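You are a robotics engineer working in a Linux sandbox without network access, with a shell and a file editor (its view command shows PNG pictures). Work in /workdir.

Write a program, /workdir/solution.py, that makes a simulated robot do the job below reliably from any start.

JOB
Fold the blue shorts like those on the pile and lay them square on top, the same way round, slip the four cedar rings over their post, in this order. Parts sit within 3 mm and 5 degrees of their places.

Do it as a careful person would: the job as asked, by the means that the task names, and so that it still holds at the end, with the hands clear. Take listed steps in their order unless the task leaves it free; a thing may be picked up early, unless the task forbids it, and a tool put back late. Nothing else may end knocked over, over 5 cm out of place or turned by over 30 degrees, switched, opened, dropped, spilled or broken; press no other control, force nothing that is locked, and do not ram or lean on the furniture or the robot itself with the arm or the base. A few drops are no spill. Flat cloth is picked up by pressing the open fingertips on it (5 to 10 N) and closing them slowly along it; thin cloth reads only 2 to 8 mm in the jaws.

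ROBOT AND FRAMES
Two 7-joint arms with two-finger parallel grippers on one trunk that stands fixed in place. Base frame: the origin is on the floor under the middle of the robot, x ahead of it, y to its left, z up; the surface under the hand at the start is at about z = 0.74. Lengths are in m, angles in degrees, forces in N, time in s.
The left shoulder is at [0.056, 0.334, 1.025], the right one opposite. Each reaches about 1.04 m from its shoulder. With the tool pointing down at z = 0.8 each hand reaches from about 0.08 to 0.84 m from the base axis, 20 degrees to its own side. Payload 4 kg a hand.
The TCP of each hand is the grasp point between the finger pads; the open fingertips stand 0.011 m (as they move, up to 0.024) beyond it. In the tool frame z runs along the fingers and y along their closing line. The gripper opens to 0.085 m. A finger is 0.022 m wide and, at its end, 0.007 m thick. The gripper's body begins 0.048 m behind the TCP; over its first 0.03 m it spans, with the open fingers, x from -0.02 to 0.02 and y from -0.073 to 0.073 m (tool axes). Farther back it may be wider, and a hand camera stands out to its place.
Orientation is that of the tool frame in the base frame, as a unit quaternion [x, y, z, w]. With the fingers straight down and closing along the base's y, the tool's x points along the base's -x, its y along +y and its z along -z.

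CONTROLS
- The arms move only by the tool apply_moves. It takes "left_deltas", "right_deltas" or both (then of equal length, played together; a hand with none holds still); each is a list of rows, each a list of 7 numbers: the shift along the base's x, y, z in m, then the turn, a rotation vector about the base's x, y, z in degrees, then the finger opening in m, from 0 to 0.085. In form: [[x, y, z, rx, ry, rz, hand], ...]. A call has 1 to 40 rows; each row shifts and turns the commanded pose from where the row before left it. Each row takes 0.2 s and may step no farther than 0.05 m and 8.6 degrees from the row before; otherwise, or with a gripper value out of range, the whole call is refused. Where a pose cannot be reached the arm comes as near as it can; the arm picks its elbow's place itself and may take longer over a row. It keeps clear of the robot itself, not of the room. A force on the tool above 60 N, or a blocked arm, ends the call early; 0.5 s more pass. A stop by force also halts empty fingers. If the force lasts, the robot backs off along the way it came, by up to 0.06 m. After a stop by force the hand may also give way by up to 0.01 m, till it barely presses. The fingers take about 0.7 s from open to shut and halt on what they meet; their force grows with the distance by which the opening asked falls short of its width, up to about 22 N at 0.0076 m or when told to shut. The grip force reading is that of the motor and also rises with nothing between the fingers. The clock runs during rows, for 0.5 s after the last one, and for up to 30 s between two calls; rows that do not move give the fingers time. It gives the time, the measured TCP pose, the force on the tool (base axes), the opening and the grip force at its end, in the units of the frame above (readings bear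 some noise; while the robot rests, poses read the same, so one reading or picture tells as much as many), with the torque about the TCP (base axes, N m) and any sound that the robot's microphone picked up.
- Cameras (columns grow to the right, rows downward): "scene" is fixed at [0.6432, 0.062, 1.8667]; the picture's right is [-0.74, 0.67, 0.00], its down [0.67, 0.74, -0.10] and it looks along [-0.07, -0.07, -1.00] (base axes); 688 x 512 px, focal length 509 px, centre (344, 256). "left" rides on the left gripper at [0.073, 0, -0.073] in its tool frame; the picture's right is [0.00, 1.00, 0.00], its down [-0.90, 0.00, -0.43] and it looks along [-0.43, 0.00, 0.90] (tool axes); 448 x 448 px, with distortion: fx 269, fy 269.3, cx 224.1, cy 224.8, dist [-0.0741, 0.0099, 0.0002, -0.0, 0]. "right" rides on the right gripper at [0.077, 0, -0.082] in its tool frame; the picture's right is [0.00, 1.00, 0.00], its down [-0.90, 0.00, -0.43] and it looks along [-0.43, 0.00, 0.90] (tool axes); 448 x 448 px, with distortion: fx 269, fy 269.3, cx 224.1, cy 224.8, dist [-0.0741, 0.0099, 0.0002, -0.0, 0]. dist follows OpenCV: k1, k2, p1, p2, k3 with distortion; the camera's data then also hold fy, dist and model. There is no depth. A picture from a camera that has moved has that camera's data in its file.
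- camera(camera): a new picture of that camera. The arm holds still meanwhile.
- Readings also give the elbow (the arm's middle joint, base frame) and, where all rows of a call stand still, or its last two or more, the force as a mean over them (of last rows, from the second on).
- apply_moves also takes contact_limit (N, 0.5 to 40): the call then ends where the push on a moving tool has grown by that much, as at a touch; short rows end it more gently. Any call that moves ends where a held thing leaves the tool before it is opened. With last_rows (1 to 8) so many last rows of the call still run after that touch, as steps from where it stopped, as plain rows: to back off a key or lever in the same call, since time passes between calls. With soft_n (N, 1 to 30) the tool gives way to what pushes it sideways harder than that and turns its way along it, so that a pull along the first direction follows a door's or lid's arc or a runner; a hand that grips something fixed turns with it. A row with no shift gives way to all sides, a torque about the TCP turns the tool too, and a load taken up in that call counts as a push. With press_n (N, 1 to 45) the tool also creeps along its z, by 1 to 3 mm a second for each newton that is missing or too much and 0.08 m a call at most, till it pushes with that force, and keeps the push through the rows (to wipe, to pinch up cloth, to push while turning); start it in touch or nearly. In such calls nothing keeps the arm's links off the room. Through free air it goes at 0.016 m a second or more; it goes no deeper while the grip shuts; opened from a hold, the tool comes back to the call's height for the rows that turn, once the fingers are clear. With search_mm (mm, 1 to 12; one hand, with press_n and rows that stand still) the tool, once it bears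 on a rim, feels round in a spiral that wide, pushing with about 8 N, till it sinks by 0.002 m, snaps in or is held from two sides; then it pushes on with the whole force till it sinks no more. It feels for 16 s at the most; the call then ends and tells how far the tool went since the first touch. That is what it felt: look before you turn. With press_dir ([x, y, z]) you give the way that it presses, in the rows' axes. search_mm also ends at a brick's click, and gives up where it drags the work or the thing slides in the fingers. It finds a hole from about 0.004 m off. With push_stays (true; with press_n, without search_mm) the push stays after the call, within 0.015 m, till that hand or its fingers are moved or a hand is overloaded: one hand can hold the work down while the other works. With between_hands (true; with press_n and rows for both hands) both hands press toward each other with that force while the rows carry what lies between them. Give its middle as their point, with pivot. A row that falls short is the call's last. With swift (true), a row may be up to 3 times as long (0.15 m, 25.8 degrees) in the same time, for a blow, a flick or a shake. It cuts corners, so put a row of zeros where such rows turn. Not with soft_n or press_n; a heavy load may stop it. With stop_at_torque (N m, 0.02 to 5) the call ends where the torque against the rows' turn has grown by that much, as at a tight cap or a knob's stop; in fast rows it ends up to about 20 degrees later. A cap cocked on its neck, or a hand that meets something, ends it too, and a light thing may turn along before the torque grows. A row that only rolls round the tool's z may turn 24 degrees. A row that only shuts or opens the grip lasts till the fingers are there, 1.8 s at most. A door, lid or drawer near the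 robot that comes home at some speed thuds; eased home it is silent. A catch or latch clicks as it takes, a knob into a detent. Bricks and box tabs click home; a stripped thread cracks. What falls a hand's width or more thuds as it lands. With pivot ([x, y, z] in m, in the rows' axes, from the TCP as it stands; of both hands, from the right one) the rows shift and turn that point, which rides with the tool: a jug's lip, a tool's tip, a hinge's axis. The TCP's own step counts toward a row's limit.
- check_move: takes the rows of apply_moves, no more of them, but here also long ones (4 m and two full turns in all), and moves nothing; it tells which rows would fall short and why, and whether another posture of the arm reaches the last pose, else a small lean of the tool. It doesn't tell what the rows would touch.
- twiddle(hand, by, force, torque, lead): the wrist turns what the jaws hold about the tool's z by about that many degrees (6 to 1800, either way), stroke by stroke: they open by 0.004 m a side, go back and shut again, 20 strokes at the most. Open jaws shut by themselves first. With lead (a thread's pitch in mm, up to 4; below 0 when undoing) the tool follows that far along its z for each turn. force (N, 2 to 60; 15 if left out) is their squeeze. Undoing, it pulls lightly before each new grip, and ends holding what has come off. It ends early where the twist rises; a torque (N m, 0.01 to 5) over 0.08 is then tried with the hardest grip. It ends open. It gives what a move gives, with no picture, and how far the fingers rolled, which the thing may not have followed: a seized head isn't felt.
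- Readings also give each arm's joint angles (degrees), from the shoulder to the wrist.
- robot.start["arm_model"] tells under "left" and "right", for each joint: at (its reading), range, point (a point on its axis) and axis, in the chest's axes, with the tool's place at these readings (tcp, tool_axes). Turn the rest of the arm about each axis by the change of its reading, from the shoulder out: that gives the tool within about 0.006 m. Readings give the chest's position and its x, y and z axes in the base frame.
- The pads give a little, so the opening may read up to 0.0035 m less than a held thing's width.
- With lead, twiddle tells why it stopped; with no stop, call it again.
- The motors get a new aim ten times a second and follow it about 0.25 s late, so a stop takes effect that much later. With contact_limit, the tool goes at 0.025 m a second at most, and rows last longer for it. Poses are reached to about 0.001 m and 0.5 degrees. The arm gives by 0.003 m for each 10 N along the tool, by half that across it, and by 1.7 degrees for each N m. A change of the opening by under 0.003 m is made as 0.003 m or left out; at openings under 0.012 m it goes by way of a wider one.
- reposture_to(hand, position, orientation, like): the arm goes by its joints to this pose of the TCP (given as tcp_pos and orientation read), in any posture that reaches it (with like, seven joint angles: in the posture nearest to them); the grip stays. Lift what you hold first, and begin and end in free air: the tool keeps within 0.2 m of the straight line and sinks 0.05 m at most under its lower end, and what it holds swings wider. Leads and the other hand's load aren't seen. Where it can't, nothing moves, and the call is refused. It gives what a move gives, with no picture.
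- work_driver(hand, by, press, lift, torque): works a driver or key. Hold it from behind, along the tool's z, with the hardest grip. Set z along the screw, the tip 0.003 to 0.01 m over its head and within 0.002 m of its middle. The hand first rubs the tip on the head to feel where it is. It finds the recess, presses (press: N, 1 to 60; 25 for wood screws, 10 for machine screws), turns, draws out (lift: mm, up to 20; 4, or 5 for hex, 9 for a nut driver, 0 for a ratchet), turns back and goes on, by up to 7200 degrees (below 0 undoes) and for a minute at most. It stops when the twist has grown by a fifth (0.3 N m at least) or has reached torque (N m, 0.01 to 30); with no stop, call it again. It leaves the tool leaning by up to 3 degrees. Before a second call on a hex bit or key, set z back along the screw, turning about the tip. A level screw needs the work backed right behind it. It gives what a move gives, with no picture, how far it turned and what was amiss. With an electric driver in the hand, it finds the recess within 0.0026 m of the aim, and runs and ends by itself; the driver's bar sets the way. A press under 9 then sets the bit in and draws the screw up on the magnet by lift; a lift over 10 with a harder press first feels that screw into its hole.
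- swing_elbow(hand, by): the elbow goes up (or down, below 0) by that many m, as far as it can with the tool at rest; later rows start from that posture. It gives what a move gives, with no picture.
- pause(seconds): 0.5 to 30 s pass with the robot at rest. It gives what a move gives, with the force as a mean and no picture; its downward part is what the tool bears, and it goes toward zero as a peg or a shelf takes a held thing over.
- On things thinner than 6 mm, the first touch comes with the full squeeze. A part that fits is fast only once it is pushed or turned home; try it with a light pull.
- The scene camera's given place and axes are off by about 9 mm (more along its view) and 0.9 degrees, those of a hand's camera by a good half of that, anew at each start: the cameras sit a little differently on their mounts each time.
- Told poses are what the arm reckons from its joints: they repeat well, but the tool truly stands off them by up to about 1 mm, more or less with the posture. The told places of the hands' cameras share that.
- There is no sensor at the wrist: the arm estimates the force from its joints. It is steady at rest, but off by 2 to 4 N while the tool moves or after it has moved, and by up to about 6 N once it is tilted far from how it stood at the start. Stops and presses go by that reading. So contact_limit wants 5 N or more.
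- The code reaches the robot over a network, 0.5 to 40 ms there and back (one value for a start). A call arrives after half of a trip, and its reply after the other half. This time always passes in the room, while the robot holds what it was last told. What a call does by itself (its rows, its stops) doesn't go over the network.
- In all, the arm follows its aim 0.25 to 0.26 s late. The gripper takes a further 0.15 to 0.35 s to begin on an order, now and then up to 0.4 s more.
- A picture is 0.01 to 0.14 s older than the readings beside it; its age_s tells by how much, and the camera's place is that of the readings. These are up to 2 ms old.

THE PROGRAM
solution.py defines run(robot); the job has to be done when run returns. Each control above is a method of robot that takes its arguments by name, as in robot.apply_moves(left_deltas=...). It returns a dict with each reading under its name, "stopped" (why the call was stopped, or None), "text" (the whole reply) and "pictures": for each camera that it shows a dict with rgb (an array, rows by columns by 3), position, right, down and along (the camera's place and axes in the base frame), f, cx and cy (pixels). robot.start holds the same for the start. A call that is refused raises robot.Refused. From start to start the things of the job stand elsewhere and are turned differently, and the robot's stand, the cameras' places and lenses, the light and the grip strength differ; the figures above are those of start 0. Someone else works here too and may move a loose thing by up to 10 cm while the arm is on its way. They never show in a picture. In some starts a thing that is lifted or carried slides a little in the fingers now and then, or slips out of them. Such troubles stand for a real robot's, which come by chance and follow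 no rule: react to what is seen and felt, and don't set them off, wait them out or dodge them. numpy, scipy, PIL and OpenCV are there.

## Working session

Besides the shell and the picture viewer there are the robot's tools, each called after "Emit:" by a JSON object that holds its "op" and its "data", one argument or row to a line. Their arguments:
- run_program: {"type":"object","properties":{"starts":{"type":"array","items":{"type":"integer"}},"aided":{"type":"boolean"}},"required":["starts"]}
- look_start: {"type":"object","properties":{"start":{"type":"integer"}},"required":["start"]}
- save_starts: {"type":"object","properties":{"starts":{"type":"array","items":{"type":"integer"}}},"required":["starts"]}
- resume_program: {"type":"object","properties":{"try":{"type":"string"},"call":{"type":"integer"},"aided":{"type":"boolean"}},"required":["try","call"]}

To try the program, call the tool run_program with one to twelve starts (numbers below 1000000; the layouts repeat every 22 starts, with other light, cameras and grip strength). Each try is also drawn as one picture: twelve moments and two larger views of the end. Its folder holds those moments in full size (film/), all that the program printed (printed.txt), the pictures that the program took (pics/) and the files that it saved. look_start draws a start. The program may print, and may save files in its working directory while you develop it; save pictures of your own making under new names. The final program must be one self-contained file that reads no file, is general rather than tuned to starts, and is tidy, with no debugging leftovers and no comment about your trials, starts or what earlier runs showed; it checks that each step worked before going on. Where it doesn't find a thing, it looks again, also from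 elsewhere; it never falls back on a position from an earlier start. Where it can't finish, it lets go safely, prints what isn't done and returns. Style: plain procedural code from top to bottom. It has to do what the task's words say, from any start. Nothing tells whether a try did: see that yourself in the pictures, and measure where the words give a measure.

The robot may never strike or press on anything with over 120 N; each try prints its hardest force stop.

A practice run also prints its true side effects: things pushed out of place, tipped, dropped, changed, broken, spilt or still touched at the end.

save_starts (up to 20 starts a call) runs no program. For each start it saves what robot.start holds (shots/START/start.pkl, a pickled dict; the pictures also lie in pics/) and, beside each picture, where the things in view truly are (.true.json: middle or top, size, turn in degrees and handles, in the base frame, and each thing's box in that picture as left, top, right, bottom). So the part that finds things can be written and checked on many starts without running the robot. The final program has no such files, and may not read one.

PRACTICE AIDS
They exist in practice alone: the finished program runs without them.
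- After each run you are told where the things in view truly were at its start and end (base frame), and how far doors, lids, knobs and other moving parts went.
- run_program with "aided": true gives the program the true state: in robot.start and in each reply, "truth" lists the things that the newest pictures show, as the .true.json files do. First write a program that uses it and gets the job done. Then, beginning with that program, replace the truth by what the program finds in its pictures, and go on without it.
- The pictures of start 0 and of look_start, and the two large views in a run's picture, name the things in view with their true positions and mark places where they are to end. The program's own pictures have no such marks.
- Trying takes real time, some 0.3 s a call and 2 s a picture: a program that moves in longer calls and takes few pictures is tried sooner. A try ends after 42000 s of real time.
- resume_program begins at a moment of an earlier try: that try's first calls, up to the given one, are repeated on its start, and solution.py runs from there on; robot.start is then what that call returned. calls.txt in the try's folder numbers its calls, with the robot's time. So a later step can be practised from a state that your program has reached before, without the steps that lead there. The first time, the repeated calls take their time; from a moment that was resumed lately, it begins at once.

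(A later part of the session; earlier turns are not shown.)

```bash
cd /workdir; cat src/f.py
```

```text
# ---------------------------------------------------------------- handling the cloth

WAIST_BITE, FOLD_BITE, FOLD_TILT, HANG_TILT, END_TILT, ARCH = 0.035, 0.04, 12, 10, 50, 0.45


def fingertip(hand):
    return position(hand) + orientation(hand).apply([0, 0, 0.02])


def holding(hand, tip, rotation):
    """The pose that has the shut fingertips at tip, tipped as far as the reach needs and clear of table and pile."""
    rotation = reaching(hand, tip - rotation.apply([0, 0, 0.02]), rotation)
    rotation = reaching(hand, tip - rotation.apply([0, 0, 0.02]), rotation)
    p = tip - rotation.apply([0, 0, 0.02])
    ground = TABLE + 0.003 + PILE_HEIGHT * (on_pile(p, 0.04) > 0)
    return at(p, max(p[2], ground + hangs_below(rotation, 0.035))), rotation


def grip_level(hand, point, inward, tilt):
    """The level rotation for a grip at a point, leaning enough to reach it once tilted toward inward."""
    return level(hand, at(point, TABLE + 0.07) - WRIST * np.sin(np.radians(tilt)) * inward, inward)


def grip_way(hand, point, inward, opening, bite=0.0, tilt=0):
    """Waypoints that press the open fingertips on the cloth, and waypoints that close them.

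    Without a bite both fingers close on the point. With one, the point is on the cloth's edge: the inner finger stays
    that far inside while the outer one sweeps along the table and gathers all layers.
    """
    tipping = turn(leftward(inward), -tilt)
    farthest = max((point + inward * (bite and bite - part * opening) for part in (0, 0.5)), key=lambda p: span(p, shoulder(hand)))
    rotation = tipping * grip_level(hand, farthest, inward, tilt)

    def tcp(width):
        sweep = inward * (bite - width - 0.004) + tipping.apply(inward) * (width / 2 + 0.004) - 0.0015 * UP
        return at(point, TABLE + 0.001) + (sweep if bite else 0) - tip_offset(rotation, width)

    down = [(tcp(opening) + height * UP, rotation, opening, rows) for height, rows in ((0.05, 1), (0.008, 2), (0, 1))]
    widths = np.linspace(opening, 0.014, 4)[1:] if bite else [0.045] * int(opening > 0.055)
    return down, [(tcp(width), rotation, width) for width in widths] + [(tcp(0.014 if bite else 0.035), rotation, 0.0)]


def pinch_way(hand, point, closing, opening):
    """A pinch that closes along the given direction if the arm can manage that, else as near to it as it can."""
    easiest = wrap(2 * (outward(hand, point) + 90 - heading(closing))) / 2
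    for part in np.linspace(0, 1, 10):
        inward = way(heading(closing) + part * easiest)
        if lean_of(level(hand, at(point, TABLE + 0.05), inward)) < 56 and strain(hand, point, inward) < 0.015:
            break
    return grip_way(hand, point, inward, opening)


def manageable(ways):
    """Whether the arms reach these grips and keep clear of each other."""
    poses = {hand: ways[hand][0][0][:2] for hand in ways}
    return all(slack(hand, *poses[hand]) > -0.006 for hand in ways) and (len(ways) == 1 or crowding(
        {hand: poses[hand][0] for hand in HANDS}, {hand: poses[hand][1].apply(UP) for hand in HANDS}) < 0.015)


def hover(hand, p, rotation):
    above = at(p, TABLE + HOVER - 0.03)
    return travel(hand, above, reaching(hand, above, rotation))


def holds(hand):
    return now["opening"][hand] == 0 and 0.0012 < gap(hand) < 0.032


def let_go(aways):
    """Open, and draw each hand off the cloth along its direction."""
    ways = {}
    for hand, away in aways.items():
        p, rotation = position(hand), orientation(hand)
        off, clear = p + 0.04 * away + 0.018 * UP, at(p + 0.05 * away, max(p[2] + 0.018, TABLE + HOVER))
        off, clear = (q - over(np.linalg.norm(q - shoulder(hand)), 1.015) * way(outward(hand, q)) for q in (off, clear))
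        ways[hand] = [(None, None, min(gap(hand) + 0.028, OPEN)), (off, reaching(hand, off, rotation)),
                      (clear, reaching(hand, clear, rotation), OPEN)]
    if not move(ways):
        for hand in aways:
            rise(hand)


def grip(ways):
    """Take the cloth with each hand along its waypoints. If any hand misses, all let go."""
    for hand in sorted(HANDS, key=lambda hand: hand == now["looked"], reverse=True):
        hover(hand, *ways[hand][0][0][:2]) if hand in ways else rest(hand)
    move({hand: ways[hand][0] for hand in ways})
    if all(np.linalg.norm(position(hand) - ways[hand][0][-1][0]) < 0.02 for hand in ways):
        move({hand: ways[hand][1] for hand in ways})
    if all(holds(hand) for hand in ways):
        return True
    let_go({hand: np.zeros(3) for hand in ways})
    return False


def carry(ways):
    """Play waypoints with cloth in hand. After a stop, go on with the rest, so that the cloth still comes down gently."""
    while not move(ways) and any(holds(hand) for hand in ways):
        reached = np.argmin(sum(np.linalg.norm(np.array([p[0] for p in ways[hand]]) - position(hand), axis=1) for hand in ways))
        ways = {hand: points[reached + 1:] for hand, points in ways.items()}
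        if not all(ways.values()):
            break
    return all(holds(hand) for hand in ways)


def within_reach(tips):
    """Places for the fingertips, shifted together until the arms can hold cloth there."""
    front, ahead = now["table"]
    for hand in list(tips) * 6:
        arm = tips[hand] - shoulder(hand)
        pull = (over(0.36, span(arm, 0)) - over(np.linalg.norm(arm), 1.03)) * unit(at(arm)) - over((tips[hand] - front) @ ahead, 0.63) * ahead
        tips = {h: tip + pull for h, tip in tips.items()}
    return tips


def tauten(height, most):
    """Lift the cloth, draw the hands apart until it pulls, and tell how far apart they should stay."""
    middle, line = (fingertip("left") + fingertip("right")) / 2, at(fingertip("left") - fingertip("right"))

    def apart(width):
        tips = within_reach({hand: at(middle + SIDE[hand] * width / 2 * unit(line), TABLE + height) for hand in HANDS})
        return {hand: [holding(hand, tips[hand], orientation(hand))] for hand in HANDS}

    width = span(line, 0) - 0.006
    if carry(apart(width)) and most > width:
        move(apart(most), step=np.clip((most - width) / 25, 0.003, 0.005), contact_limit=7)
    return np.linalg.norm(fingertip("left") - fingertip("right")) - 0.003


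def lay(lead, plan, width, lengths):
    """Lift the cloth with both hands till it hangs free, then lower it on a slope so that it comes to lie flat behind them."""
    _, place, forward = plan
    middle, line = (fingertip("left") + fingertip("right")) / 2, fingertip("left") - fingertip("right")
    first, last = (wrap(heading(v) - 90) + 90 for v in (line, SIDE[lead] * leftward(forward)))

    def tips(centre, angle, hang):
        heights = {hand: TABLE + 0.01 + hang * (lengths[hand] + 0.02) for hand in HANDS}
        half = np.sqrt(width ** 2 - (heights["left"] - heights["right"]) ** 2) / 2
        return within_reach({hand: at(centre + SIDE[hand] * half * way(angle), heights[hand]) for hand in HANDS})

    run = (place - sum(tips(place - (max(lengths.values()) + 0.08) * forward, last, 1).values()) / 2) @ forward
    stages = [(middle + part * (place - run * forward - middle), first + part * (last - first), hang)
              for part, hang in ((0.1, 0.85), (0.3, 1), (0.55, 1), (0.8, 1), (1, 1))]
    stages += [(place - part * run * forward, last, hang) for part, hang in ((0.8, 0.83), (0.55, 0.56), (0.28, 0.28), (0, 0))]

    def waypoints(hand, lean):
        yaw = outward(hand, position(hand)) + wrap(yaw_of(orientation(hand)) - outward(hand, position(hand)))
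        for stage in stages:
            tip = tips(*stage)[hand]
            out = outward(hand, tip)
            yield holding(hand, tip, turn(way(out - 90), lean) * upright(out + np.clip(yaw + stage[1] - first - out, -140, 140)))

    def tightness(ways):
        places = {hand: np.array([p for p, _ in ways[hand]]) for hand in HANDS}
        return over(crowding(places, {hand: np.array([r.apply(UP) for _, r in ways[hand]]) for hand in HANDS}), 0.01).sum()

    held = carry(min(({hand: list(waypoints(hand, lean)) for hand, lean in zip(HANDS, leans)}
                      for leans in ((0, 0), (35, 0), (0, 35), (60, 0), (0, 60))), key=tightness))
    now["released"] = [fingertip(hand) for hand in HANDS]
    let_go({hand: unit(0.6 * forward + SIDE[hand] * way(last)) for hand in HANDS})
    now["shorts"] = np.array([place - 0.5 * max(lengths.values()) * forward])
    return held


def fetch(a, b):
    """Drag the shorts by one of two points to where the hands can take both."""
    spots = on_table(np.arange(0.04, 0.5, 0.02)[:, None], np.arange(-0.4, 0.5, 0.02)).reshape(-1, 3)
    blocked = on_pile(spots, 0.08) + sum(over(0.15, span(spots, thing["place"])) for thing in now["things"])
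    options = []
    for point, second in ((a, b), (b, a)):
        follows = spots + unit(at(second - spots)) * np.minimum(span(second, spots), span(a, b))[:, None]
        cost = np.minimum(taking_cost(spots, follows), taking_cost(follows, spots)) + 10 * blocked
        cost += 0.1 * abs(span(spots, point) - 0.15) + over(span(a, b), span(second, spots))
        for hand in HANDS:
            total = cost + 10 * (strain(hand, point) + strain(hand, spots))
            options.append((total.min(), hand, point, spots[total.argmin()]))
    _, hand, point, goal = min(options, key=lambda option: option[0])
    if grip({hand: pinch_way(hand, point, unit(at(goal - point)), 0.045)}):
        rotation = upright(yaw_of(orientation(hand)))
        carry({hand: [holding(hand, at(p, TABLE + z), rotation) for p, z in ((point, 0.04), (goal, 0.04), (goal, 0.012))]})
        let_go({hand: unit(at(goal - point))})


def corner_pairs(view, waist, inset):
    """Pairs of points to hang the shorts from, the best first: far apart, sewn, along one side, and not the last pair again."""
    found = [(point + inset * inward, 0.07 * sewn + now["dice"].normal(0, 0.012 * min(now["tries"], 4)))
             for point, inward, sewn in find_corners(view, waist)]
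    cells, pairs = view["points"][view["mask"] > 0][::10], []
    for a, first in found:
        for b, second in found:
            left = (dot(cells - a, leftward(b - a)) > 0).mean()
            worth = min(span(a, b), 0.42) + first + second - 2 * view["area"] * min(left, 1 - left)
            worth -= 0.2 * all(min(span(a, p), span(b, p)) < 0.07 for p in now["released"])
            if span(a, b) > 0.19:
                pairs.append((worth, a, b))
    return sorted(pairs, key=lambda pair: -pair[0])


def open_out(view, waist, inset):
    """Hang the shorts from two of their corners and lay them down again.

    Pinched well inside the outline, only the uppermost layer comes along, so that a fold falls open.
    """
    pairs = corner_pairs(view, waist, inset)
    now["tries"] += 1
    if not pairs:
        return take_up(view["middle"])
    for _, a, b in sorted(pairs, key=lambda pair: 0.3 * taking_cost(*pair[1:]) - pair[0])[:4]:
        ways = {hand: pinch_way(hand, p, way(outward(hand, p) + 90), 0.05) for hand, p in zip(HANDS, (a, b))}
        if manageable(ways):
            if grip(ways):
                width = tauten(0.28, 0.5)
                plans = {lead: plan_opening(lead, width) for lead in HANDS}
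                lead = min(HANDS, key=lambda hand: plans[hand][0])
                lay(lead, plans[lead], width, dict.fromkeys(HANDS, 0.44))
            return
    fetch(*pairs[0][1:])


def spread(waist):
    """Hang the shorts from both ends of the waistband and lay them flat."""
    ends = [(end["point"] - 0.023 * end["along"], end["along"]) for end in waist["ends"]]
    options = []
    for a, b in (ends, ends[::-1]):
        ways = {hand: pinch_way(hand, *end, 0.04) for hand, end in zip(HANDS, (a, b))}
        for lead in HANDS if manageable(ways) else []:
            plan = plan_spreading(lead, heading(a[0] - b[0]))
            options.append((taking_cost(a[0], b[0]) + plan[0], lead, plan, ways))
    if not options:
        return fetch(ends[0][0], ends[1][0])
    _, lead, plan, ways = min(options, key=lambda option: option[0])
    if grip(ways):
        lay(lead, plan, tauten(0.25, WAIST - 0.03), dict.fromkeys(HANDS, 0.44))


def halving_grips(middle, legs):
    """The hand for the waist's middle, both hands' ways to their grips, and where the fingers meet the two hems. Or None."""
    down = unit(at((legs[0] + legs[1]) / 2 - middle))
    tips = [corner - 0.022 * down + side * 0.02 * leftward(down) for corner, side in zip(legs, (1, -1))]
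    across = unit(at(tips[1] - tips[0]))
    across = across if span(*tips) > 0.04 and abs(across @ down) < 0.45 else -leftward(down)
    opening, hems = np.clip(span(*tips), 0.06, OPEN), (tips[0] + tips[1]) / 2
    for lead in sorted(HANDS, key=lambda hand: halving_cost(hand, middle, hems) + now["halving"][hand][0]):
        ways = {lead: grip_way(lead, middle, down, WAIST_BITE + 0.02, WAIST_BITE, 3),
                other(lead): grip_way(other(lead), hems, across, opening)}
        if manageable(ways):
            return lead, ways, tips
    return None


def slide(hand, start, end):
    """Press the shut fingertips on the cloth and push it along the table."""
    (press, _), (slid, _) = (pinch_way(hand, p, way(outward(hand, p) + 90), 0.0) for p in (start, end))
    rest(other(hand))
    hover(hand, *press[0][:2])
    go(hand, opening=0.0)
    move({hand: press + [(*slid[-1][:3], 3), slid[0]]})


def halve(lead, ways, tips):
    """Fold the flat shorts lengthwise: hang them from their middle line and lay them down sideways.

    Returns the way from waist to hems of the folded shorts, or None.
    """
    if span(*tips) > OPEN + 0.004:
        for tip, second in (tips, tips[::-1]):
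            slide(other(lead), tip, (tip + second) / 2 + 0.035 * unit(tip - second))
    if grip(ways) and lay(lead, now["halving"][lead], tauten(0.15, LENGTH - 0.02), {lead: 0.19, other(lead): 0.25}):
        return -leftward(now["halving"][lead][2])
    return None


def extent(view, origin, ahead):
    """How far the cloth reaches along a direction and to the right of it, each as (least, most)."""
    offsets = view["edge"] - origin
    return np.array([np.percentile(offsets @ axis, (1, 99)) for axis in (ahead, -leftward(ahead))])


def fold_across(view, origin, ahead):
    """Turn the waist half over onto the legs, till it reaches past the hems as on the pile."""
    waist = leave(view, origin + 0.1 * ahead - 0.09 * leftward(ahead), -ahead)
    hem = leave(view, origin + 0.3 * ahead - 0.16 * leftward(ahead), ahead)
    aside = np.clip(FOLDED_WIDTH + 0.006 - np.ptp(extent(view, origin, ahead)[1]), -0.015, 0.02)
    run = ((hem - waist) @ ahead + 0.07 - 2 * WAIST_BITE) * ahead + aside * leftward(ahead)
    start = at(waist + WAIST_BITE * ahead, TABLE + 0.012)
    hand = min(HANDS, key=lambda hand: flip_cost(hand, waist, start + run))
    if not grip({hand: grip_way(hand, waist, ahead, WAIST_BITE + 0.02, WAIST_BITE, 6)}):
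        return False
    rotation = grip_level(hand, waist, ahead, 6)
    parts = np.array([0.05, 0.2, 0.35, 0.5, 0.65, 0.8, 0.93, 1])
    heights = ARCH * span(run, 0) * (1 - abs(2 * parts - 1) ** 1.3) ** (1 / 1.3)
    carry({hand: [holding(hand, start + part * run + height * UP, turn(leftward(ahead), 46 * part - 6) * rotation)
                  for part, height in zip(parts, heights)]})
    let_go({hand: ahead})
    now["shorts"] = np.array([start + 0.75 * run])
    return True


def stack(view, origin, inward):
    """Take the folded shorts by the middle of their cross fold and lay them on the pile from its far edge to its near one."""
    corner, ahead = now["pile"]
    lengthwise, across = extent(view, origin, inward)
    fold = leave(view, origin + 0.1 * inward - across.mean() * leftward(inward), -inward)
    hand = min(HANDS, key=lambda hand: stack_cost(hand, fold, inward))
    if not grip({hand: grip_way(hand, fold, inward, FOLD_BITE + 0.02, FOLD_BITE, FOLD_TILT)}):
        return False
    rotation = grip_level(hand, fold, inward, FOLD_TILT)
    depth = FOLD_BITE + FOLDED_LENGTH / 2 + (fold - origin) @ inward - lengthwise.mean()
    goal = corner + depth * ahead - FOLDED_WIDTH / 2 * leftward(ahead) + (PILE_HEIGHT + 0.014) * UP
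    roll = wrap(yaw_of(rotation) + heading(ahead) - heading(inward) - outward(hand, goal))
    roll += wrap(outward(hand, goal) - outward(hand, fold)) - wrap(yaw_of(rotation) - outward(hand, fold))
    hang = FOLDED_LENGTH - FOLD_BITE + 0.015
    lifted, above = at(fold + 0.13 * inward, goal[2] + hang), goal + 0.12 * ahead + hang * UP
    stages = [(at(fold + 0.06 * inward, TABLE + 0.1), 0, FOLD_TILT), (lifted, 0, HANG_TILT)]
    stages += [(lifted + part * (above - lifted), part, HANG_TILT) for part in (0.33, 0.67, 1)]
    stages += [(goal + (hang + 0.02) * ahead + hang * UP, 1, HANG_TILT)]
    stages += [(goal + part * (hang + 0.02) * ahead + height * hang * UP, 1, END_TILT + part * (HANG_TILT - END_TILT))
               for part, height in ((0.8, 0.8), (0.55, 0.5), (0.3, 0.24), (0.12, 0.07), (0, 0))]
    points = []
    for tip, part, tilt in stages:
        turned, along = turn(UP, part * roll) * rotation, turn(UP, part * roll).apply(inward)
        if part == 1:
            tilt += lean_needed(hand, tip, turn(leftward(along), -tilt) * turned, -leftward(along), int(95 - tilt))
        points.append(holding(hand, within_reach({hand: tip})[hand], turn(leftward(along), -tilt) * turned))
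    if carry({hand: points[:2]}) and carry({hand: points[2:6]}):
        carry({hand: points[6:]})
    let_go({hand: -ahead})
    return True


def take_up(point):
    """Pinch the uppermost layer at a point, lift the shorts by it and draw them out over the free part of the table."""
    hand = nearest(point)
    down, _ = pinch_way(hand, point, way(outward(hand, point) + 90), 0.05)
    p, rotation = down[-1][:2]
    rest(other(hand))
    hover(hand, p, rotation)
    go(hand, p + 0.075 * UP, rotation, 0.05)
    go(hand, p + PILE_HEIGHT * (on_pile(point, 0) > 0) * UP, contact_limit=7)
    go(hand, position(hand) - 0.001 * UP, opening=0.0)
    if not holds(hand):
        return let_go({hand: np.zeros(3)})
    _, place, forward = now["spreading"][min(HANDS, key=lambda lead: now["spreading"][lead][0])]
    tips = [at(point, TABLE + 0.55)] + [at(place - back * forward, TABLE + z) for back, z in ((0.42, 0.55), (0.24, 0.25), (0, 0.01))]
    carry({hand: [holding(hand, within_reach({hand: tip})[hand], upright(outward(hand, tip))) for tip in tips]})
    let_go({hand: forward})
    now["shorts"] = np.array([place - 0.25 * forward])


def find_shorts(height, thickness):
    """Look at the shorts where they should be, or else search the table."""
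    view = look(now["shorts"].mean(0), height, thickness)
    if view is None:
        places = [p for p in find_blue(scan()) if on_pile(p, 0) == 0]
        view = look(places[0]) if places else None
    if view:
        now["shorts"] = view["edge"]
    return view


def find_pile():
    """Look again where the pile lies."""
    view = look(placed(PILE, *now["pile"]).mean(0), 0.42, PILE_HEIGHT - 0.004, pile=True)
    origin, ahead, misfit = fit_shape(view, PILE, [heading(now["pile"][1])]) if view else (None, None, 1)
    if misfit < 0.02:
        now["pile"] = origin, ahead


def flatten_and_halve(inset):
    """Work the shorts flat and fold them lengthwise. Returns the way from their waist to their hems, or None."""
    area = 0
    while now["steps"] < STEPS:
        small = len(now["shorts"]) > 1 and np.ptp(now["shorts"], axis=0).max() < 0.36
        view = find_shorts(0.33 if small else 0.48, 0.012 if small else 0.005)
        now["steps"] += 1
        if view is None:
            take_up(placed(PILE, *now["pile"]).mean(0))
            continue
        waist = find_waist(view)
        whole = waist and waist["whole"]
        legs = whole and waist["seam"] and view["area"] > 0.165 and find_legs(view, *waist["seam"])
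        grips = legs and halving_grips(waist["seam"][0], legs)
        if grips:
            ahead = halve(*grips)
            if ahead is not None:
                return ahead
        elif whole:
            spread(waist)
        else:
            stuck = view["area"] < min(1.08 * area, 0.13) and now["tries"] % 2
            open_out(view, waist, 0.05 if stuck else inset)
        area, inset = view["area"], 0.024
    return None


def check_and_do(step, ahead, shape, thickness, tolerance):
    """If the shorts have this outline, take the next step, again after a missed grip. Returns their direction, or None."""
    for attempt in range(3):
        view = None if ahead is None else find_shorts(0.44, thickness)
        if view is None:
            break
        origin, ahead, misfit = fit_shape(view, shape, [heading(ahead)])
        if misfit > tolerance:
            break
        if step(view, origin, ahead):
            return ahead
    return None


def fold_shorts():
    """Work the shorts from a heap to the pile. Each step is judged by the next look, and a bad one is undone."""
    now.update(steps=0, tries=0, released=[UP], dice=np.random.default_rng(0))
    now["halving"] = {hand: plan_halving(hand) for hand in HANDS}
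    now["spreading"] = {hand: plan_spreading(hand) for hand in HANDS}
    while now["steps"] < STEPS:
        ahead = flatten_and_halve(0.05 if now["steps"] else 0.024)
        ahead = check_and_do(fold_across, ahead, HALVED, 0.008, 0.055)
        if ahead is not None:
            find_pile()
        if check_and_do(stack, ahead, FOLDED, 0.014, 0.07) is not None and lies_neatly():
            return True
    return False


def lies_neatly():
    return True
```

```bash
cd /workdir; cat src/l.py src/s.py src/z.py; cat src/d.py src/v1.py
```

```text
# ---------------------------------------------------------------- planning two-handed moves

def strain(hand, p, closing=None):
    """How far points on the table are beyond the easy reach of fingers that close along a direction."""
    d = at(p - shoulder(hand))
    along = 0 if closing is None else dot(d, closing)
    across = np.sqrt(over(dot(d, d), along ** 2))
    return over(np.sqrt(along ** 2 + over(across, 0.26) ** 2 + 0.008), 0.70) + over(0.34, np.linalg.norm(d, axis=-1))


def least_lean(hand, p, closing=None):
    """The fingers' direction at points where the tool closes level along a direction and leans as little as it can."""
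    d = p - shoulder(hand)
    aside = 0 * d if closing is None else dot(d, closing)[..., None] * closing
    far = np.linalg.norm(d - aside, axis=-1, keepdims=True)
    short = (dot(d, d)[..., None] + WRIST ** 2 - 0.72 ** 2) / (2 * WRIST * far)
    lean = np.clip(np.arcsin(np.clip(d[..., 2:] / far, -1, 1)) + np.arcsin(np.clip(short, -1, 1)), 0, 1.6)
    return np.sin(lean) * unit(at(d - aside)) - np.cos(lean) * UP


def crowding(places, fingers=None):
    """How much too close the arms come with the hands at these places and their fingers in these directions."""
    limbs = []
    for hand in HANDS:
        tcp = places[hand] - shoulder(hand)
        wrist = tcp - WRIST * (fingers[hand] if fingers else least_lean(hand, places[hand]))
        elbow = elbow_for(wrist)
        points = [tcp + part * (wrist - tcp) for part in (0.12, 0.4, 0.7, 1)] + [(wrist + elbow) / 2, elbow, elbow / 2, 0 * elbow]
        limbs.append((shoulder(hand) + np.stack(points, -2)).astype(np.float32))
    apart = np.linalg.norm(limbs[0][..., :, None, :] - limbs[1][..., None, :, :], axis=-1).min((-1, -2))
    return over(0.19, apart) + over(places["right"][..., 1], places["left"][..., 1])


def taking_cost(a, b):
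    """The cost of taking the cloth at point a with the left hand and at b with the right one."""
    cost = 6 * crowding({"left": at(a, TABLE + 0.06), "right": at(b, TABLE + 0.06)})
    return cost + sum(8 * strain(hand, p) + 0.4 * over(span(p, shoulder(hand)), 0.84) for hand, p in zip(HANDS, (a, b)))


def plan_lay(lead, width, length, breadth, then):
    """The best way to lay down cloth that hangs from both hands, with lead on the left as they go forward.

    Returns the cost, the point between the hands at the end, and the direction of travel. The cloth trails by length
    and reaches out by breadth to each side; then(point) prices what is to be done with it next.
    """
    depth, along, angle = np.meshgrid(np.arange(0.03, 0.6, 0.02), np.arange(-0.46, 0.6, 0.02), np.arange(0, 360, 7.5))
    place, forward = on_table(depth.ravel(), along.ravel()), way(angle.ravel())
    sides = {lead: width / 2, other(lead): -width / 2}

    def point(back, side, height=0.0):
        return place - back * forward + side * leftward(forward) + height * UP

    cost = 0
    for hand, side in sides.items():
        start, end = point(length, side), point(0, side)
        far, depth = span(start, shoulder(hand)), dot(start - now["table"][0], now["table"][1])
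        cost += 8 * (strain(hand, end) + off_table(end, -0.07) + over(depth, 0.61) + over(0.36, far))
        cost += 5 * over(far, 1.0) + 0.5 * over(span(point(length + 0.08, side), shoulder(hand)), 1.0)
        cost += 0.1 * over(span(end, shoulder(hand)), 0.7) + 0.5 * (off_table(end, 0.05) + on_pile(end, 0.06))
    for back in np.linspace(0, length, 4):
        for side, weight in ((-1, 0.3), (-0.65, 2), (0, 3), (0.65, 2), (1, 0.3)):
            p = point(back, side * (width / 2 + (breadth - width / 2) * min(0.3 + 1.3 * back / length, 1)))
            cost += weight * off_table(p, 0.02) + 0.03 * off_table(p, 0.08) + (0.4 if side else 5) * on_pile(p, 0.06)
    for thing in now["things"]:
        cost += 3 * depth_in(thing["place"], place, forward, (-length - 0.1, 0.12), (-breadth - 0.07, breadth + 0.07))
    keep = np.argsort(cost)[:9000]
    place, forward, cost = place[keep], forward[keep], cost[keep]
    cost += then(point)
    for part in (0, 0.5, 1):
        cost += 1.5 * crowding({hand: point(part * length, side, part * length + 0.03) for hand, side in sides.items()})
    return cost.min(), place[cost.argmin()], forward[cost.argmin()]


def stack_cost(hand, fold, inward):
    """The cost for a hand of taking the folded shorts by their cross fold and laying them on the pile."""
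    far = placed(np.array([(0.3, FOLDED_WIDTH / 2)]), *now["pile"])[0] - shoulder(hand)
    return (8 * strain(hand, fold, inward) + over(span(fold, shoulder(hand)), 0.66)
            + 5 * over(span(far, 0), 0.98) + 0.1 * abs(np.cross(unit(far), now["pile"][1])[2]))


def flip_cost(hand, waist, landing):
    along = unit(at(landing - waist))
    return sum(8 * strain(hand, p, along) + 0.5 * over(span(p, shoulder(hand)), 0.68) for p in (waist - 0.03 * along, landing))


def plan_halving(lead):
    """Lay the shorts hanging from their middle line, waist in the lead hand, where one hand can fold and take them."""
    def then(point):
        waist, landing, fold = point(0.09, 0.23), point(0.09, -0.3), point(0.13, -0.03)
        flip = [flip_cost(hand, waist, landing) for hand in HANDS]
        take = [stack_cost(hand, fold, unit(waist - landing)) for hand in HANDS]
        rim = [point(back, side) for back, side in ((0, 0.24), (0.19, 0.24), (0.29, -0.24), (0, -0.24), (0, -0.3), (0.19, -0.3))]
        return np.minimum(*flip) + np.minimum(*take) + sum(3 * (off_table(p, 0.03) + on_pile(p, 0.05)) for p in rim)

    return plan_lay(lead, 0.40, 0.25, 0.24, then)


def halving_cost(lead, middle, hems):
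    """The cost of taking the flat shorts by the waist's middle with the lead hand, and by the hems with the other."""
    down = unit(hems - middle)
    places = {lead: at(middle, TABLE + 0.03), other(lead): at(hems, TABLE + 0.03)}
    closings = {lead: down, other(lead): leftward(down)}
    cost = 4 * crowding(places, {hand: least_lean(hand, places[hand], closings[hand]) for hand in HANDS})
    return cost + sum(8 * strain(h, places[h], closings[h]) + 0.4 * over(span(places[h], shoulder(h)), 0.72) for h in HANDS)


def plan_spreading(lead, line=None):
    """Lay the shorts hanging from their waist where they can be halved next. The hands' line now has this heading."""
    def then(point):
        cost = np.minimum(*(halving_cost(hand, point(-0.02, 0), point(0.42, 0)) + now["halving"][hand][0] for hand in HANDS))
        cost += 6 * (off_table(point(0, 0), 0.06) + off_table(point(0.45, 0), 0.09) + on_pile(point(0.45, 0), 0.1))
        return cost + (0 if line is None else 0.0006 * abs(wrap(heading(SIDE[lead] * (point(0, 1) - point(0, 0))) - line)))

    return plan_lay(lead, 0.30, 0.44, 0.29, then)


def plan_opening(lead, width):
    """Lay the shorts hanging from any two corners so that their far end can be taken and spread next."""
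    cost, _, onward = now["spreading"][other(lead)]

    def then(point):
        pairs = [(point(0.38, 0.06), point(0.22, -0.2)), (point(0.22, 0.2), point(0.38, -0.06))]
        reach = sum(taking_cost(*pair[::SIDE[lead]]) for pair in pairs)
        return cost + 0.3 * reach + 0.001 * abs(wrap(heading(point(1, 0) - point(0, 0)) - heading(onward)))

    return plan_lay(lead, width, 0.42, max(0.23, width / 2 + 0.05), then)


# ---------------------------------------------------------------- the table and what is on it

def brightening(pictures, normal, offsets, along):
    """How strongly the pictures turn from dark to bright across a line, for each offset along its normal."""
    points = TABLE * UP + offsets[:, None, None] * normal + along[:, None] * leftward(normal)
    total = np.zeros(len(offsets))
    for picture in pictures:
        rgb, seen = colours(picture, points)
        shade = np.log(rgb.sum(-1) + 30)
        seen &= (rgb.max(-1) > 30) & ~blue(rgb)
        step = shade[4:] - shade[:-4]
        total[2:-2] += (np.sign(step) * np.clip(abs(step) - 0.15, 0, 0.5) * (seen[4:] & seen[:-4])).sum(1)
    return gaussian_filter1d(total, 1)


def find_table(first, later):
    """The middle of the table's front edge and the direction into the table. Its ends show only in later pictures."""
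    offsets, angles = np.arange(0.3, 0.65, 0.004), np.arange(-70, 70.1, 1.0)
    scores = np.array([brightening(first, way(a), offsets, np.arange(-0.7, 0.7, 0.02)) for a in angles])
    best = np.unravel_index(scores.argmax(), scores.shape)
    ahead, front = way(angles[best[0]]), offsets[best[1]]
    middles, depths = np.arange(-0.25, 0.25, 0.004), front + np.arange(0.02, TABLE_DEPTH, 0.02)
    right = brightening(first + later, leftward(ahead), middles - TABLE_LENGTH / 2, -depths)
    left = brightening(first + later, -leftward(ahead), -middles[::-1] - TABLE_LENGTH / 2, depths)[::-1]
    return at(front * ahead + bool(later) * middles[(left + right).argmax()] * leftward(ahead), TABLE), ahead


def on_table(depth, along):
    """The point so far into the table and so far to the left of its middle."""
    front, ahead = now["table"]
    return front + np.multiply.outer(depth, ahead) + np.multiply.outer(along, leftward(ahead))


def off_table(points, margin):
    """How far points lie outside the table top, shrunk by a margin."""
    front, ahead = now["table"]
    depth, along = dot(points - front, ahead), dot(points - front, leftward(ahead))
    return over(abs(depth - TABLE_DEPTH / 2), TABLE_DEPTH / 2 - margin) + over(abs(along), TABLE_LENGTH / 2 - margin)


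def on_pile(points, margin):
    return depth_in(points, *now["pile"], (-margin, FOLDED_LENGTH + margin), (-FOLDED_WIDTH - margin, margin))


def scan(depth=0.21, shift=0.0):
    """Pictures along the whole table."""
    pictures = []
    for along in (0.57, 0.19, -0.19, -0.57):
        target = on_table(depth, along + shift)
        hand = nearest(target)
        pictures.append(glance(hand, target, 0.52, np.clip(wrap(heading(now["table"][1]) - outward(hand, target)), -60, 60)))
    return pictures


def list_things(pictures):
    """The loose rings and the post in the pictures, each at the place given by the nearest of them."""
    things = []
    found = [wooden_things(picture, on_table(TABLE_DEPTH / 2, 0), 0.85) for picture in pictures]
    for kind in ("post", "ring"):
        seen = sorted(((span(p, picture["position"]), k, p) for k, picture in enumerate(pictures) for p in found[k][kind]),
                      key=lambda s: s[:2])
        for group in groups([s[2] for s in seen], 0.036):
            place = seen[group[0]][2]
            if all(span(place, t["place"]) > 0.07 for t in things if t["kind"] == "post"):
                things.append({"kind": kind, "place": place})
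    return things


def every(kind):
    return [thing for thing in now["things"] if thing["kind"] == kind]


def find_things(pictures):
    """Find the post and the rings that are not yet on it, looking again from elsewhere while some are missing."""
    for depth, shift in ((0.21, 0), (0.42, -0.1), (0.12, 0.15), (None, None)):
        now["things"] = list_things(pictures)
        if len(every("post")) == 1 and len(every("ring")) >= 4 - now["threaded"]:
            return True
        if depth:
            pictures += scan(depth, shift)
    return False


def find_blue(pictures):
    """The middles of the blue things on the table, the largest first."""
    points = grid(on_table(TABLE_DEPTH / 2, 0) + 0.015 * UP, 0.9, 0.006)
    votes = np.zeros(points.shape[:2])
    for picture in pictures:
        rgb, seen = colours(picture, points)
        votes += seen * np.where(blue(rgb), 1, -1.1)
    return [points[part].mean(0) for part in blobs(opened((votes > 0) & (off_table(points, 0) == 0), 0.03, 0.006), 300)]


def survey():
    """Find the table, the rings, the post, the pile and the shorts, and calibrate both hands' cameras."""
    pictures = [dict(picture, camera=name, gap=OPEN) for name, picture in now["robot"].start["pictures"].items()]
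    now.update(table=find_table(pictures, []), threaded=0)
    views = scan()
    now["table"] = find_table(pictures, views)
    if not find_things(views):
        return False
    for hand in HANDS[::-1]:
        rings = sorted(every("ring"), key=lambda ring: abs(span(ring["place"], shoulder(hand)) - 0.55))
        if not any(calibrate(hand, ring["place"]) for ring in rings):
            return False
    now["table"] = find_table(pictures, views)
    if not find_things(views):
        return False
    places = find_blue(views)[:2]
    if len(places) < 2:
        places = find_blue(scan(0.4, 0.1))[:2]
    views = [view for view in (look(place, 0.45, PILE_HEIGHT - 0.004, pile=True) for place in places) if view]
    if len(views) < 2:
        return False
    fits = [fit_shape(view, PILE, range(0, 360, 45)) for view in views]
    k = np.argmin([fit[2] for fit in fits])
    now.update(pile=fits[k][:2], shorts=views[1 - k]["edge"])
    return fits[k][2] < 0.03


# ---------------------------------------------------------------- the job

def run(robot):
    begin(robot)
    if not survey():
        print("Not done: the shorts, the pile, the post or the rings were not found; nothing was moved.")
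    else:
        make_room()
        if not fold_shorts():
            print("Not done: the shorts do not lie folded on the pile.")
        if not return_post():
            print("Not done: the post is not back in its place.")
        if not thread_rings():
            print("Not done: not all four rings are on the post.")
    for hand in HANDS:
        rise(hand)
    for hand in HANDS:
        rest(hand)


# ---------------------------------------------------------------- dev
import time, os, pickle, traceback
T0 = time.time()
def fmt(x):
    if isinstance(x, (np.ndarray, float, np.floating)): return np.round(np.asarray(x, float), 3).tolist()
    if isinstance(x, (tuple, list)): return [fmt(y) for y in x]
    if isinstance(x, dict): return '<view>' if 'mask' in x else '<pic>' if 'rgb' in x else '<ways>' if 'left' in x and isinstance(x['left'], tuple) else {k: fmt(v) for k, v in x.items()}
    if isinstance(x, Rotation): return 'R'
    return x
def log(*a):
    with open("log.txt", "a") as f: print(*[fmt(x) for x in a], file=f)
def note(tag, *hands):
    r = now["reading"]
    extra = [l for l in r['text'].split('\n') if l and not l.startswith(('stops so far', 'left_', 'right_', 'chest', 'time_s')) and 'allow a turn' not in l]
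    log(f"   {tag} t={r['time_s']} real={time.time()-T0:.0f}", *[f"{h[0]}:{np.round(r[h+'_tcp_pos'],3).tolist()} lean{lean_of(orientation(h)):.0f} F{r[h+'_force']} g{r[h+'_finger_gap']}" for h in hands], extra or '')
_move, _travel = move, travel
def move(ways, **k):
    ok = _move(ways, **k); note('move' if ok else 'MOVE!', *ways); return ok
def travel(hand, p, rotation):
    ok = _travel(hand, p, rotation)
    if not ok: note('TRAVEL!', hand); log('   wanted', p)
    return ok
def photo(hand, tag=""):
    r = now["robot"].camera(camera=hand); now["n"] = now.get("n", 0) + 1
    if not tag: now["looked"] = hand
    p = dict(r["pictures"][hand], camera=hand, gap=gap(hand) if hand in HANDS else 0)
    for t in r.get("truth") or []:
        if t["name"] == "blue shorts": now["true"] = t
    pickle.dump(dict(pic=p, truth=r.get("truth"), mount=now["mount"][hand], t=now["reading"]["time_s"]), open(f"s{now['n']:03d}{tag}.pkl", "wb"))
    if tag: log("   PHOTO", now["n"], tag, hand)
    return p
_look = look
def look(*a, **k):
    v = _look(*a, **k); now["v"] = now.get("v", 0) + 1
    log("VIEW", now["v"], "pic", now["n"], v and v["area"], {k: now.get("true", {}).get(k) for k in ("own_corners", "neck", "top_z", "lies_open")})
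    if v: np.savez_compressed(f"v{now['v']:02d}.npz", origin=v["points"][0, 0], rgb=np.clip(v["rgb"], 0, 255).astype(np.uint8), mask=v["mask"])
    return v
def traced(name, args=True, result=True):
    f = globals()[name]
    def g(*a, **k):
        if args: log(">", name, f"real={time.time()-T0:.0f}", *(a if args is True else args(*a)))
        r = f(*a, **k)
        if result: log("<", name, r if result is True else result(r))
        return r
    globals()[name] = g
for n in ("calibrate", "shift", "thread", "lay", "halve", "stack", "fold_across", "fetch", "take_up", "slide", "tauten", "make_room", "return_post", "thread_rings"): traced(n)
for n in ("fit_shape", "find_legs", "find_table", "list_things", "grip", "spot", "fold_shorts", "find_waist"): traced(n, False)
traced("spread", lambda *a: (), False); traced("open_out", lambda *a: a[2:], False)
_survey = survey
def survey():
    ok = _survey(); log("SURVEY", ok, now["mount"], now.get("pile")); pickle.dump({k: now.get(k) for k in ("table", "pile", "mount", "things")}, open("world.pkl", "wb")); return ok
START = int(("x_start0" + os.getcwd()).split("start")[-1].split("_")[0].split("/")[0])
CAP = 1e9
_find_shorts = find_shorts
def find_shorts(*a):
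    v = _find_shorts(*a)
    if time.time() - T0 > CAP + 1200 * (a[0] == 0.44): raise TimeoutError
    return v
_fold_shorts = fold_shorts
def fold_shorts():
    try: return _fold_shorts()
    except TimeoutError: log("TIME"); return False
    except Exception: log(traceback.format_exc()); print("EXC"); return False
_run = run
def run(robot):
    try: _run(robot)
    except Exception: log(traceback.format_exc()); print("EXC")
def watch(hand, points):
    """the idle hand looks at the work from its side"""
    target = at(np.mean(points, 0), TABLE + .12); best = (9, None)
    for a in range(10, 100, 10):
        for r in (.38, .45, .52, .6, .68):
            for z in (.93, 1.0, 1.1):
                eye = at(shoulder(hand) + r * way(a * SIDE[hand]), z); R = frame(target - eye, UP) * turn([0, 1, 0], 15); p = eye - R.apply([.075, 0, -.078])
                line = np.vstack([np.linspace(q, shoulder(other(hand)), 8) for q in points]); arm = np.linspace(p, p - WRIST * R.apply(UP), 5)
                if slack(hand, p, R) > .01 and span(line[:, None], arm).min() > .3 and (arm - now["table"][0]).dot(now["table"][1]).max() < .55 and arm[:, 2].min() > .88: best = min(best, (span(eye, target), p, R), key=lambda b: b[0])
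    if best[1] is not None: travel(hand, *best[1:]); return True
_grip, _carry, _rest = grip, carry, rest
def grip(ways):
    if now.get("watch") and len(ways) == 1:
        (hand,) = ways; rest(other(hand)); hover(hand, *ways[hand][0][0][:2])
        now["eye"] = watch(other(hand), [ways[hand][0][0][0], now["watch"][0]]) and other(hand)
    return _grip(ways)
def rest(hand):
    if now.get("eye") != hand: _rest(hand)
def carry(ways):
    ok = _carry(ways)
    if len(ways) == 1:
        photo("scene", "_carry")
        if now.get("eye"): photo(now["eye"], "_side")
    return ok
def watched(name, point):
    f = globals()[name]
    def g(*a):
        now["watch"] = [point(*a)]; r = f(*a); now["watch"] = now["eye"] = None; return r
    globals()[name] = g
watched("stack", lambda *a: placed(PILE, *now["pile"]).mean(0)); watched("fold_across", lambda v, o, a: o + .5 * a - .09 * leftward(a))
CAP = 5700
VARIANTS = [(.04, 12, 10, 50), (.055, 10, 10, 50), (.04, 20, 45, 55), (.03, 15, 0, 40)]
def variant(): 
    global FOLD_BITE, FOLD_TILT, HANG_TILT, END_TILT
    now["variant"] = now.get("variant", {0:0,1:1,2:0,3:0,4:2,6:3,8:0,9:1,11:2,14:1,15:3,17:0}.get(START % 22, 0) - 1) + 1
    FOLD_BITE, FOLD_TILT, HANG_TILT, END_TILT = VARIANTS[now["variant"] % 4]; log("VARIANT", VARIANTS[now["variant"] % 4])
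_stack = stack
def stack(*a):
    variant(); return _stack(*a)
def lies_neatly():
    c = placed(PILE, *now["pile"]).mean(0); look(c, .42, .04, pile=True); photo(now["looked"], "_end"); glance(nearest(c), c, .3, 60); photo("scene", "_end")
    log("TRUTH", now.get("true"))
    return time.time() - T0 > CAP - 2400
def thread_rings(): return False
```

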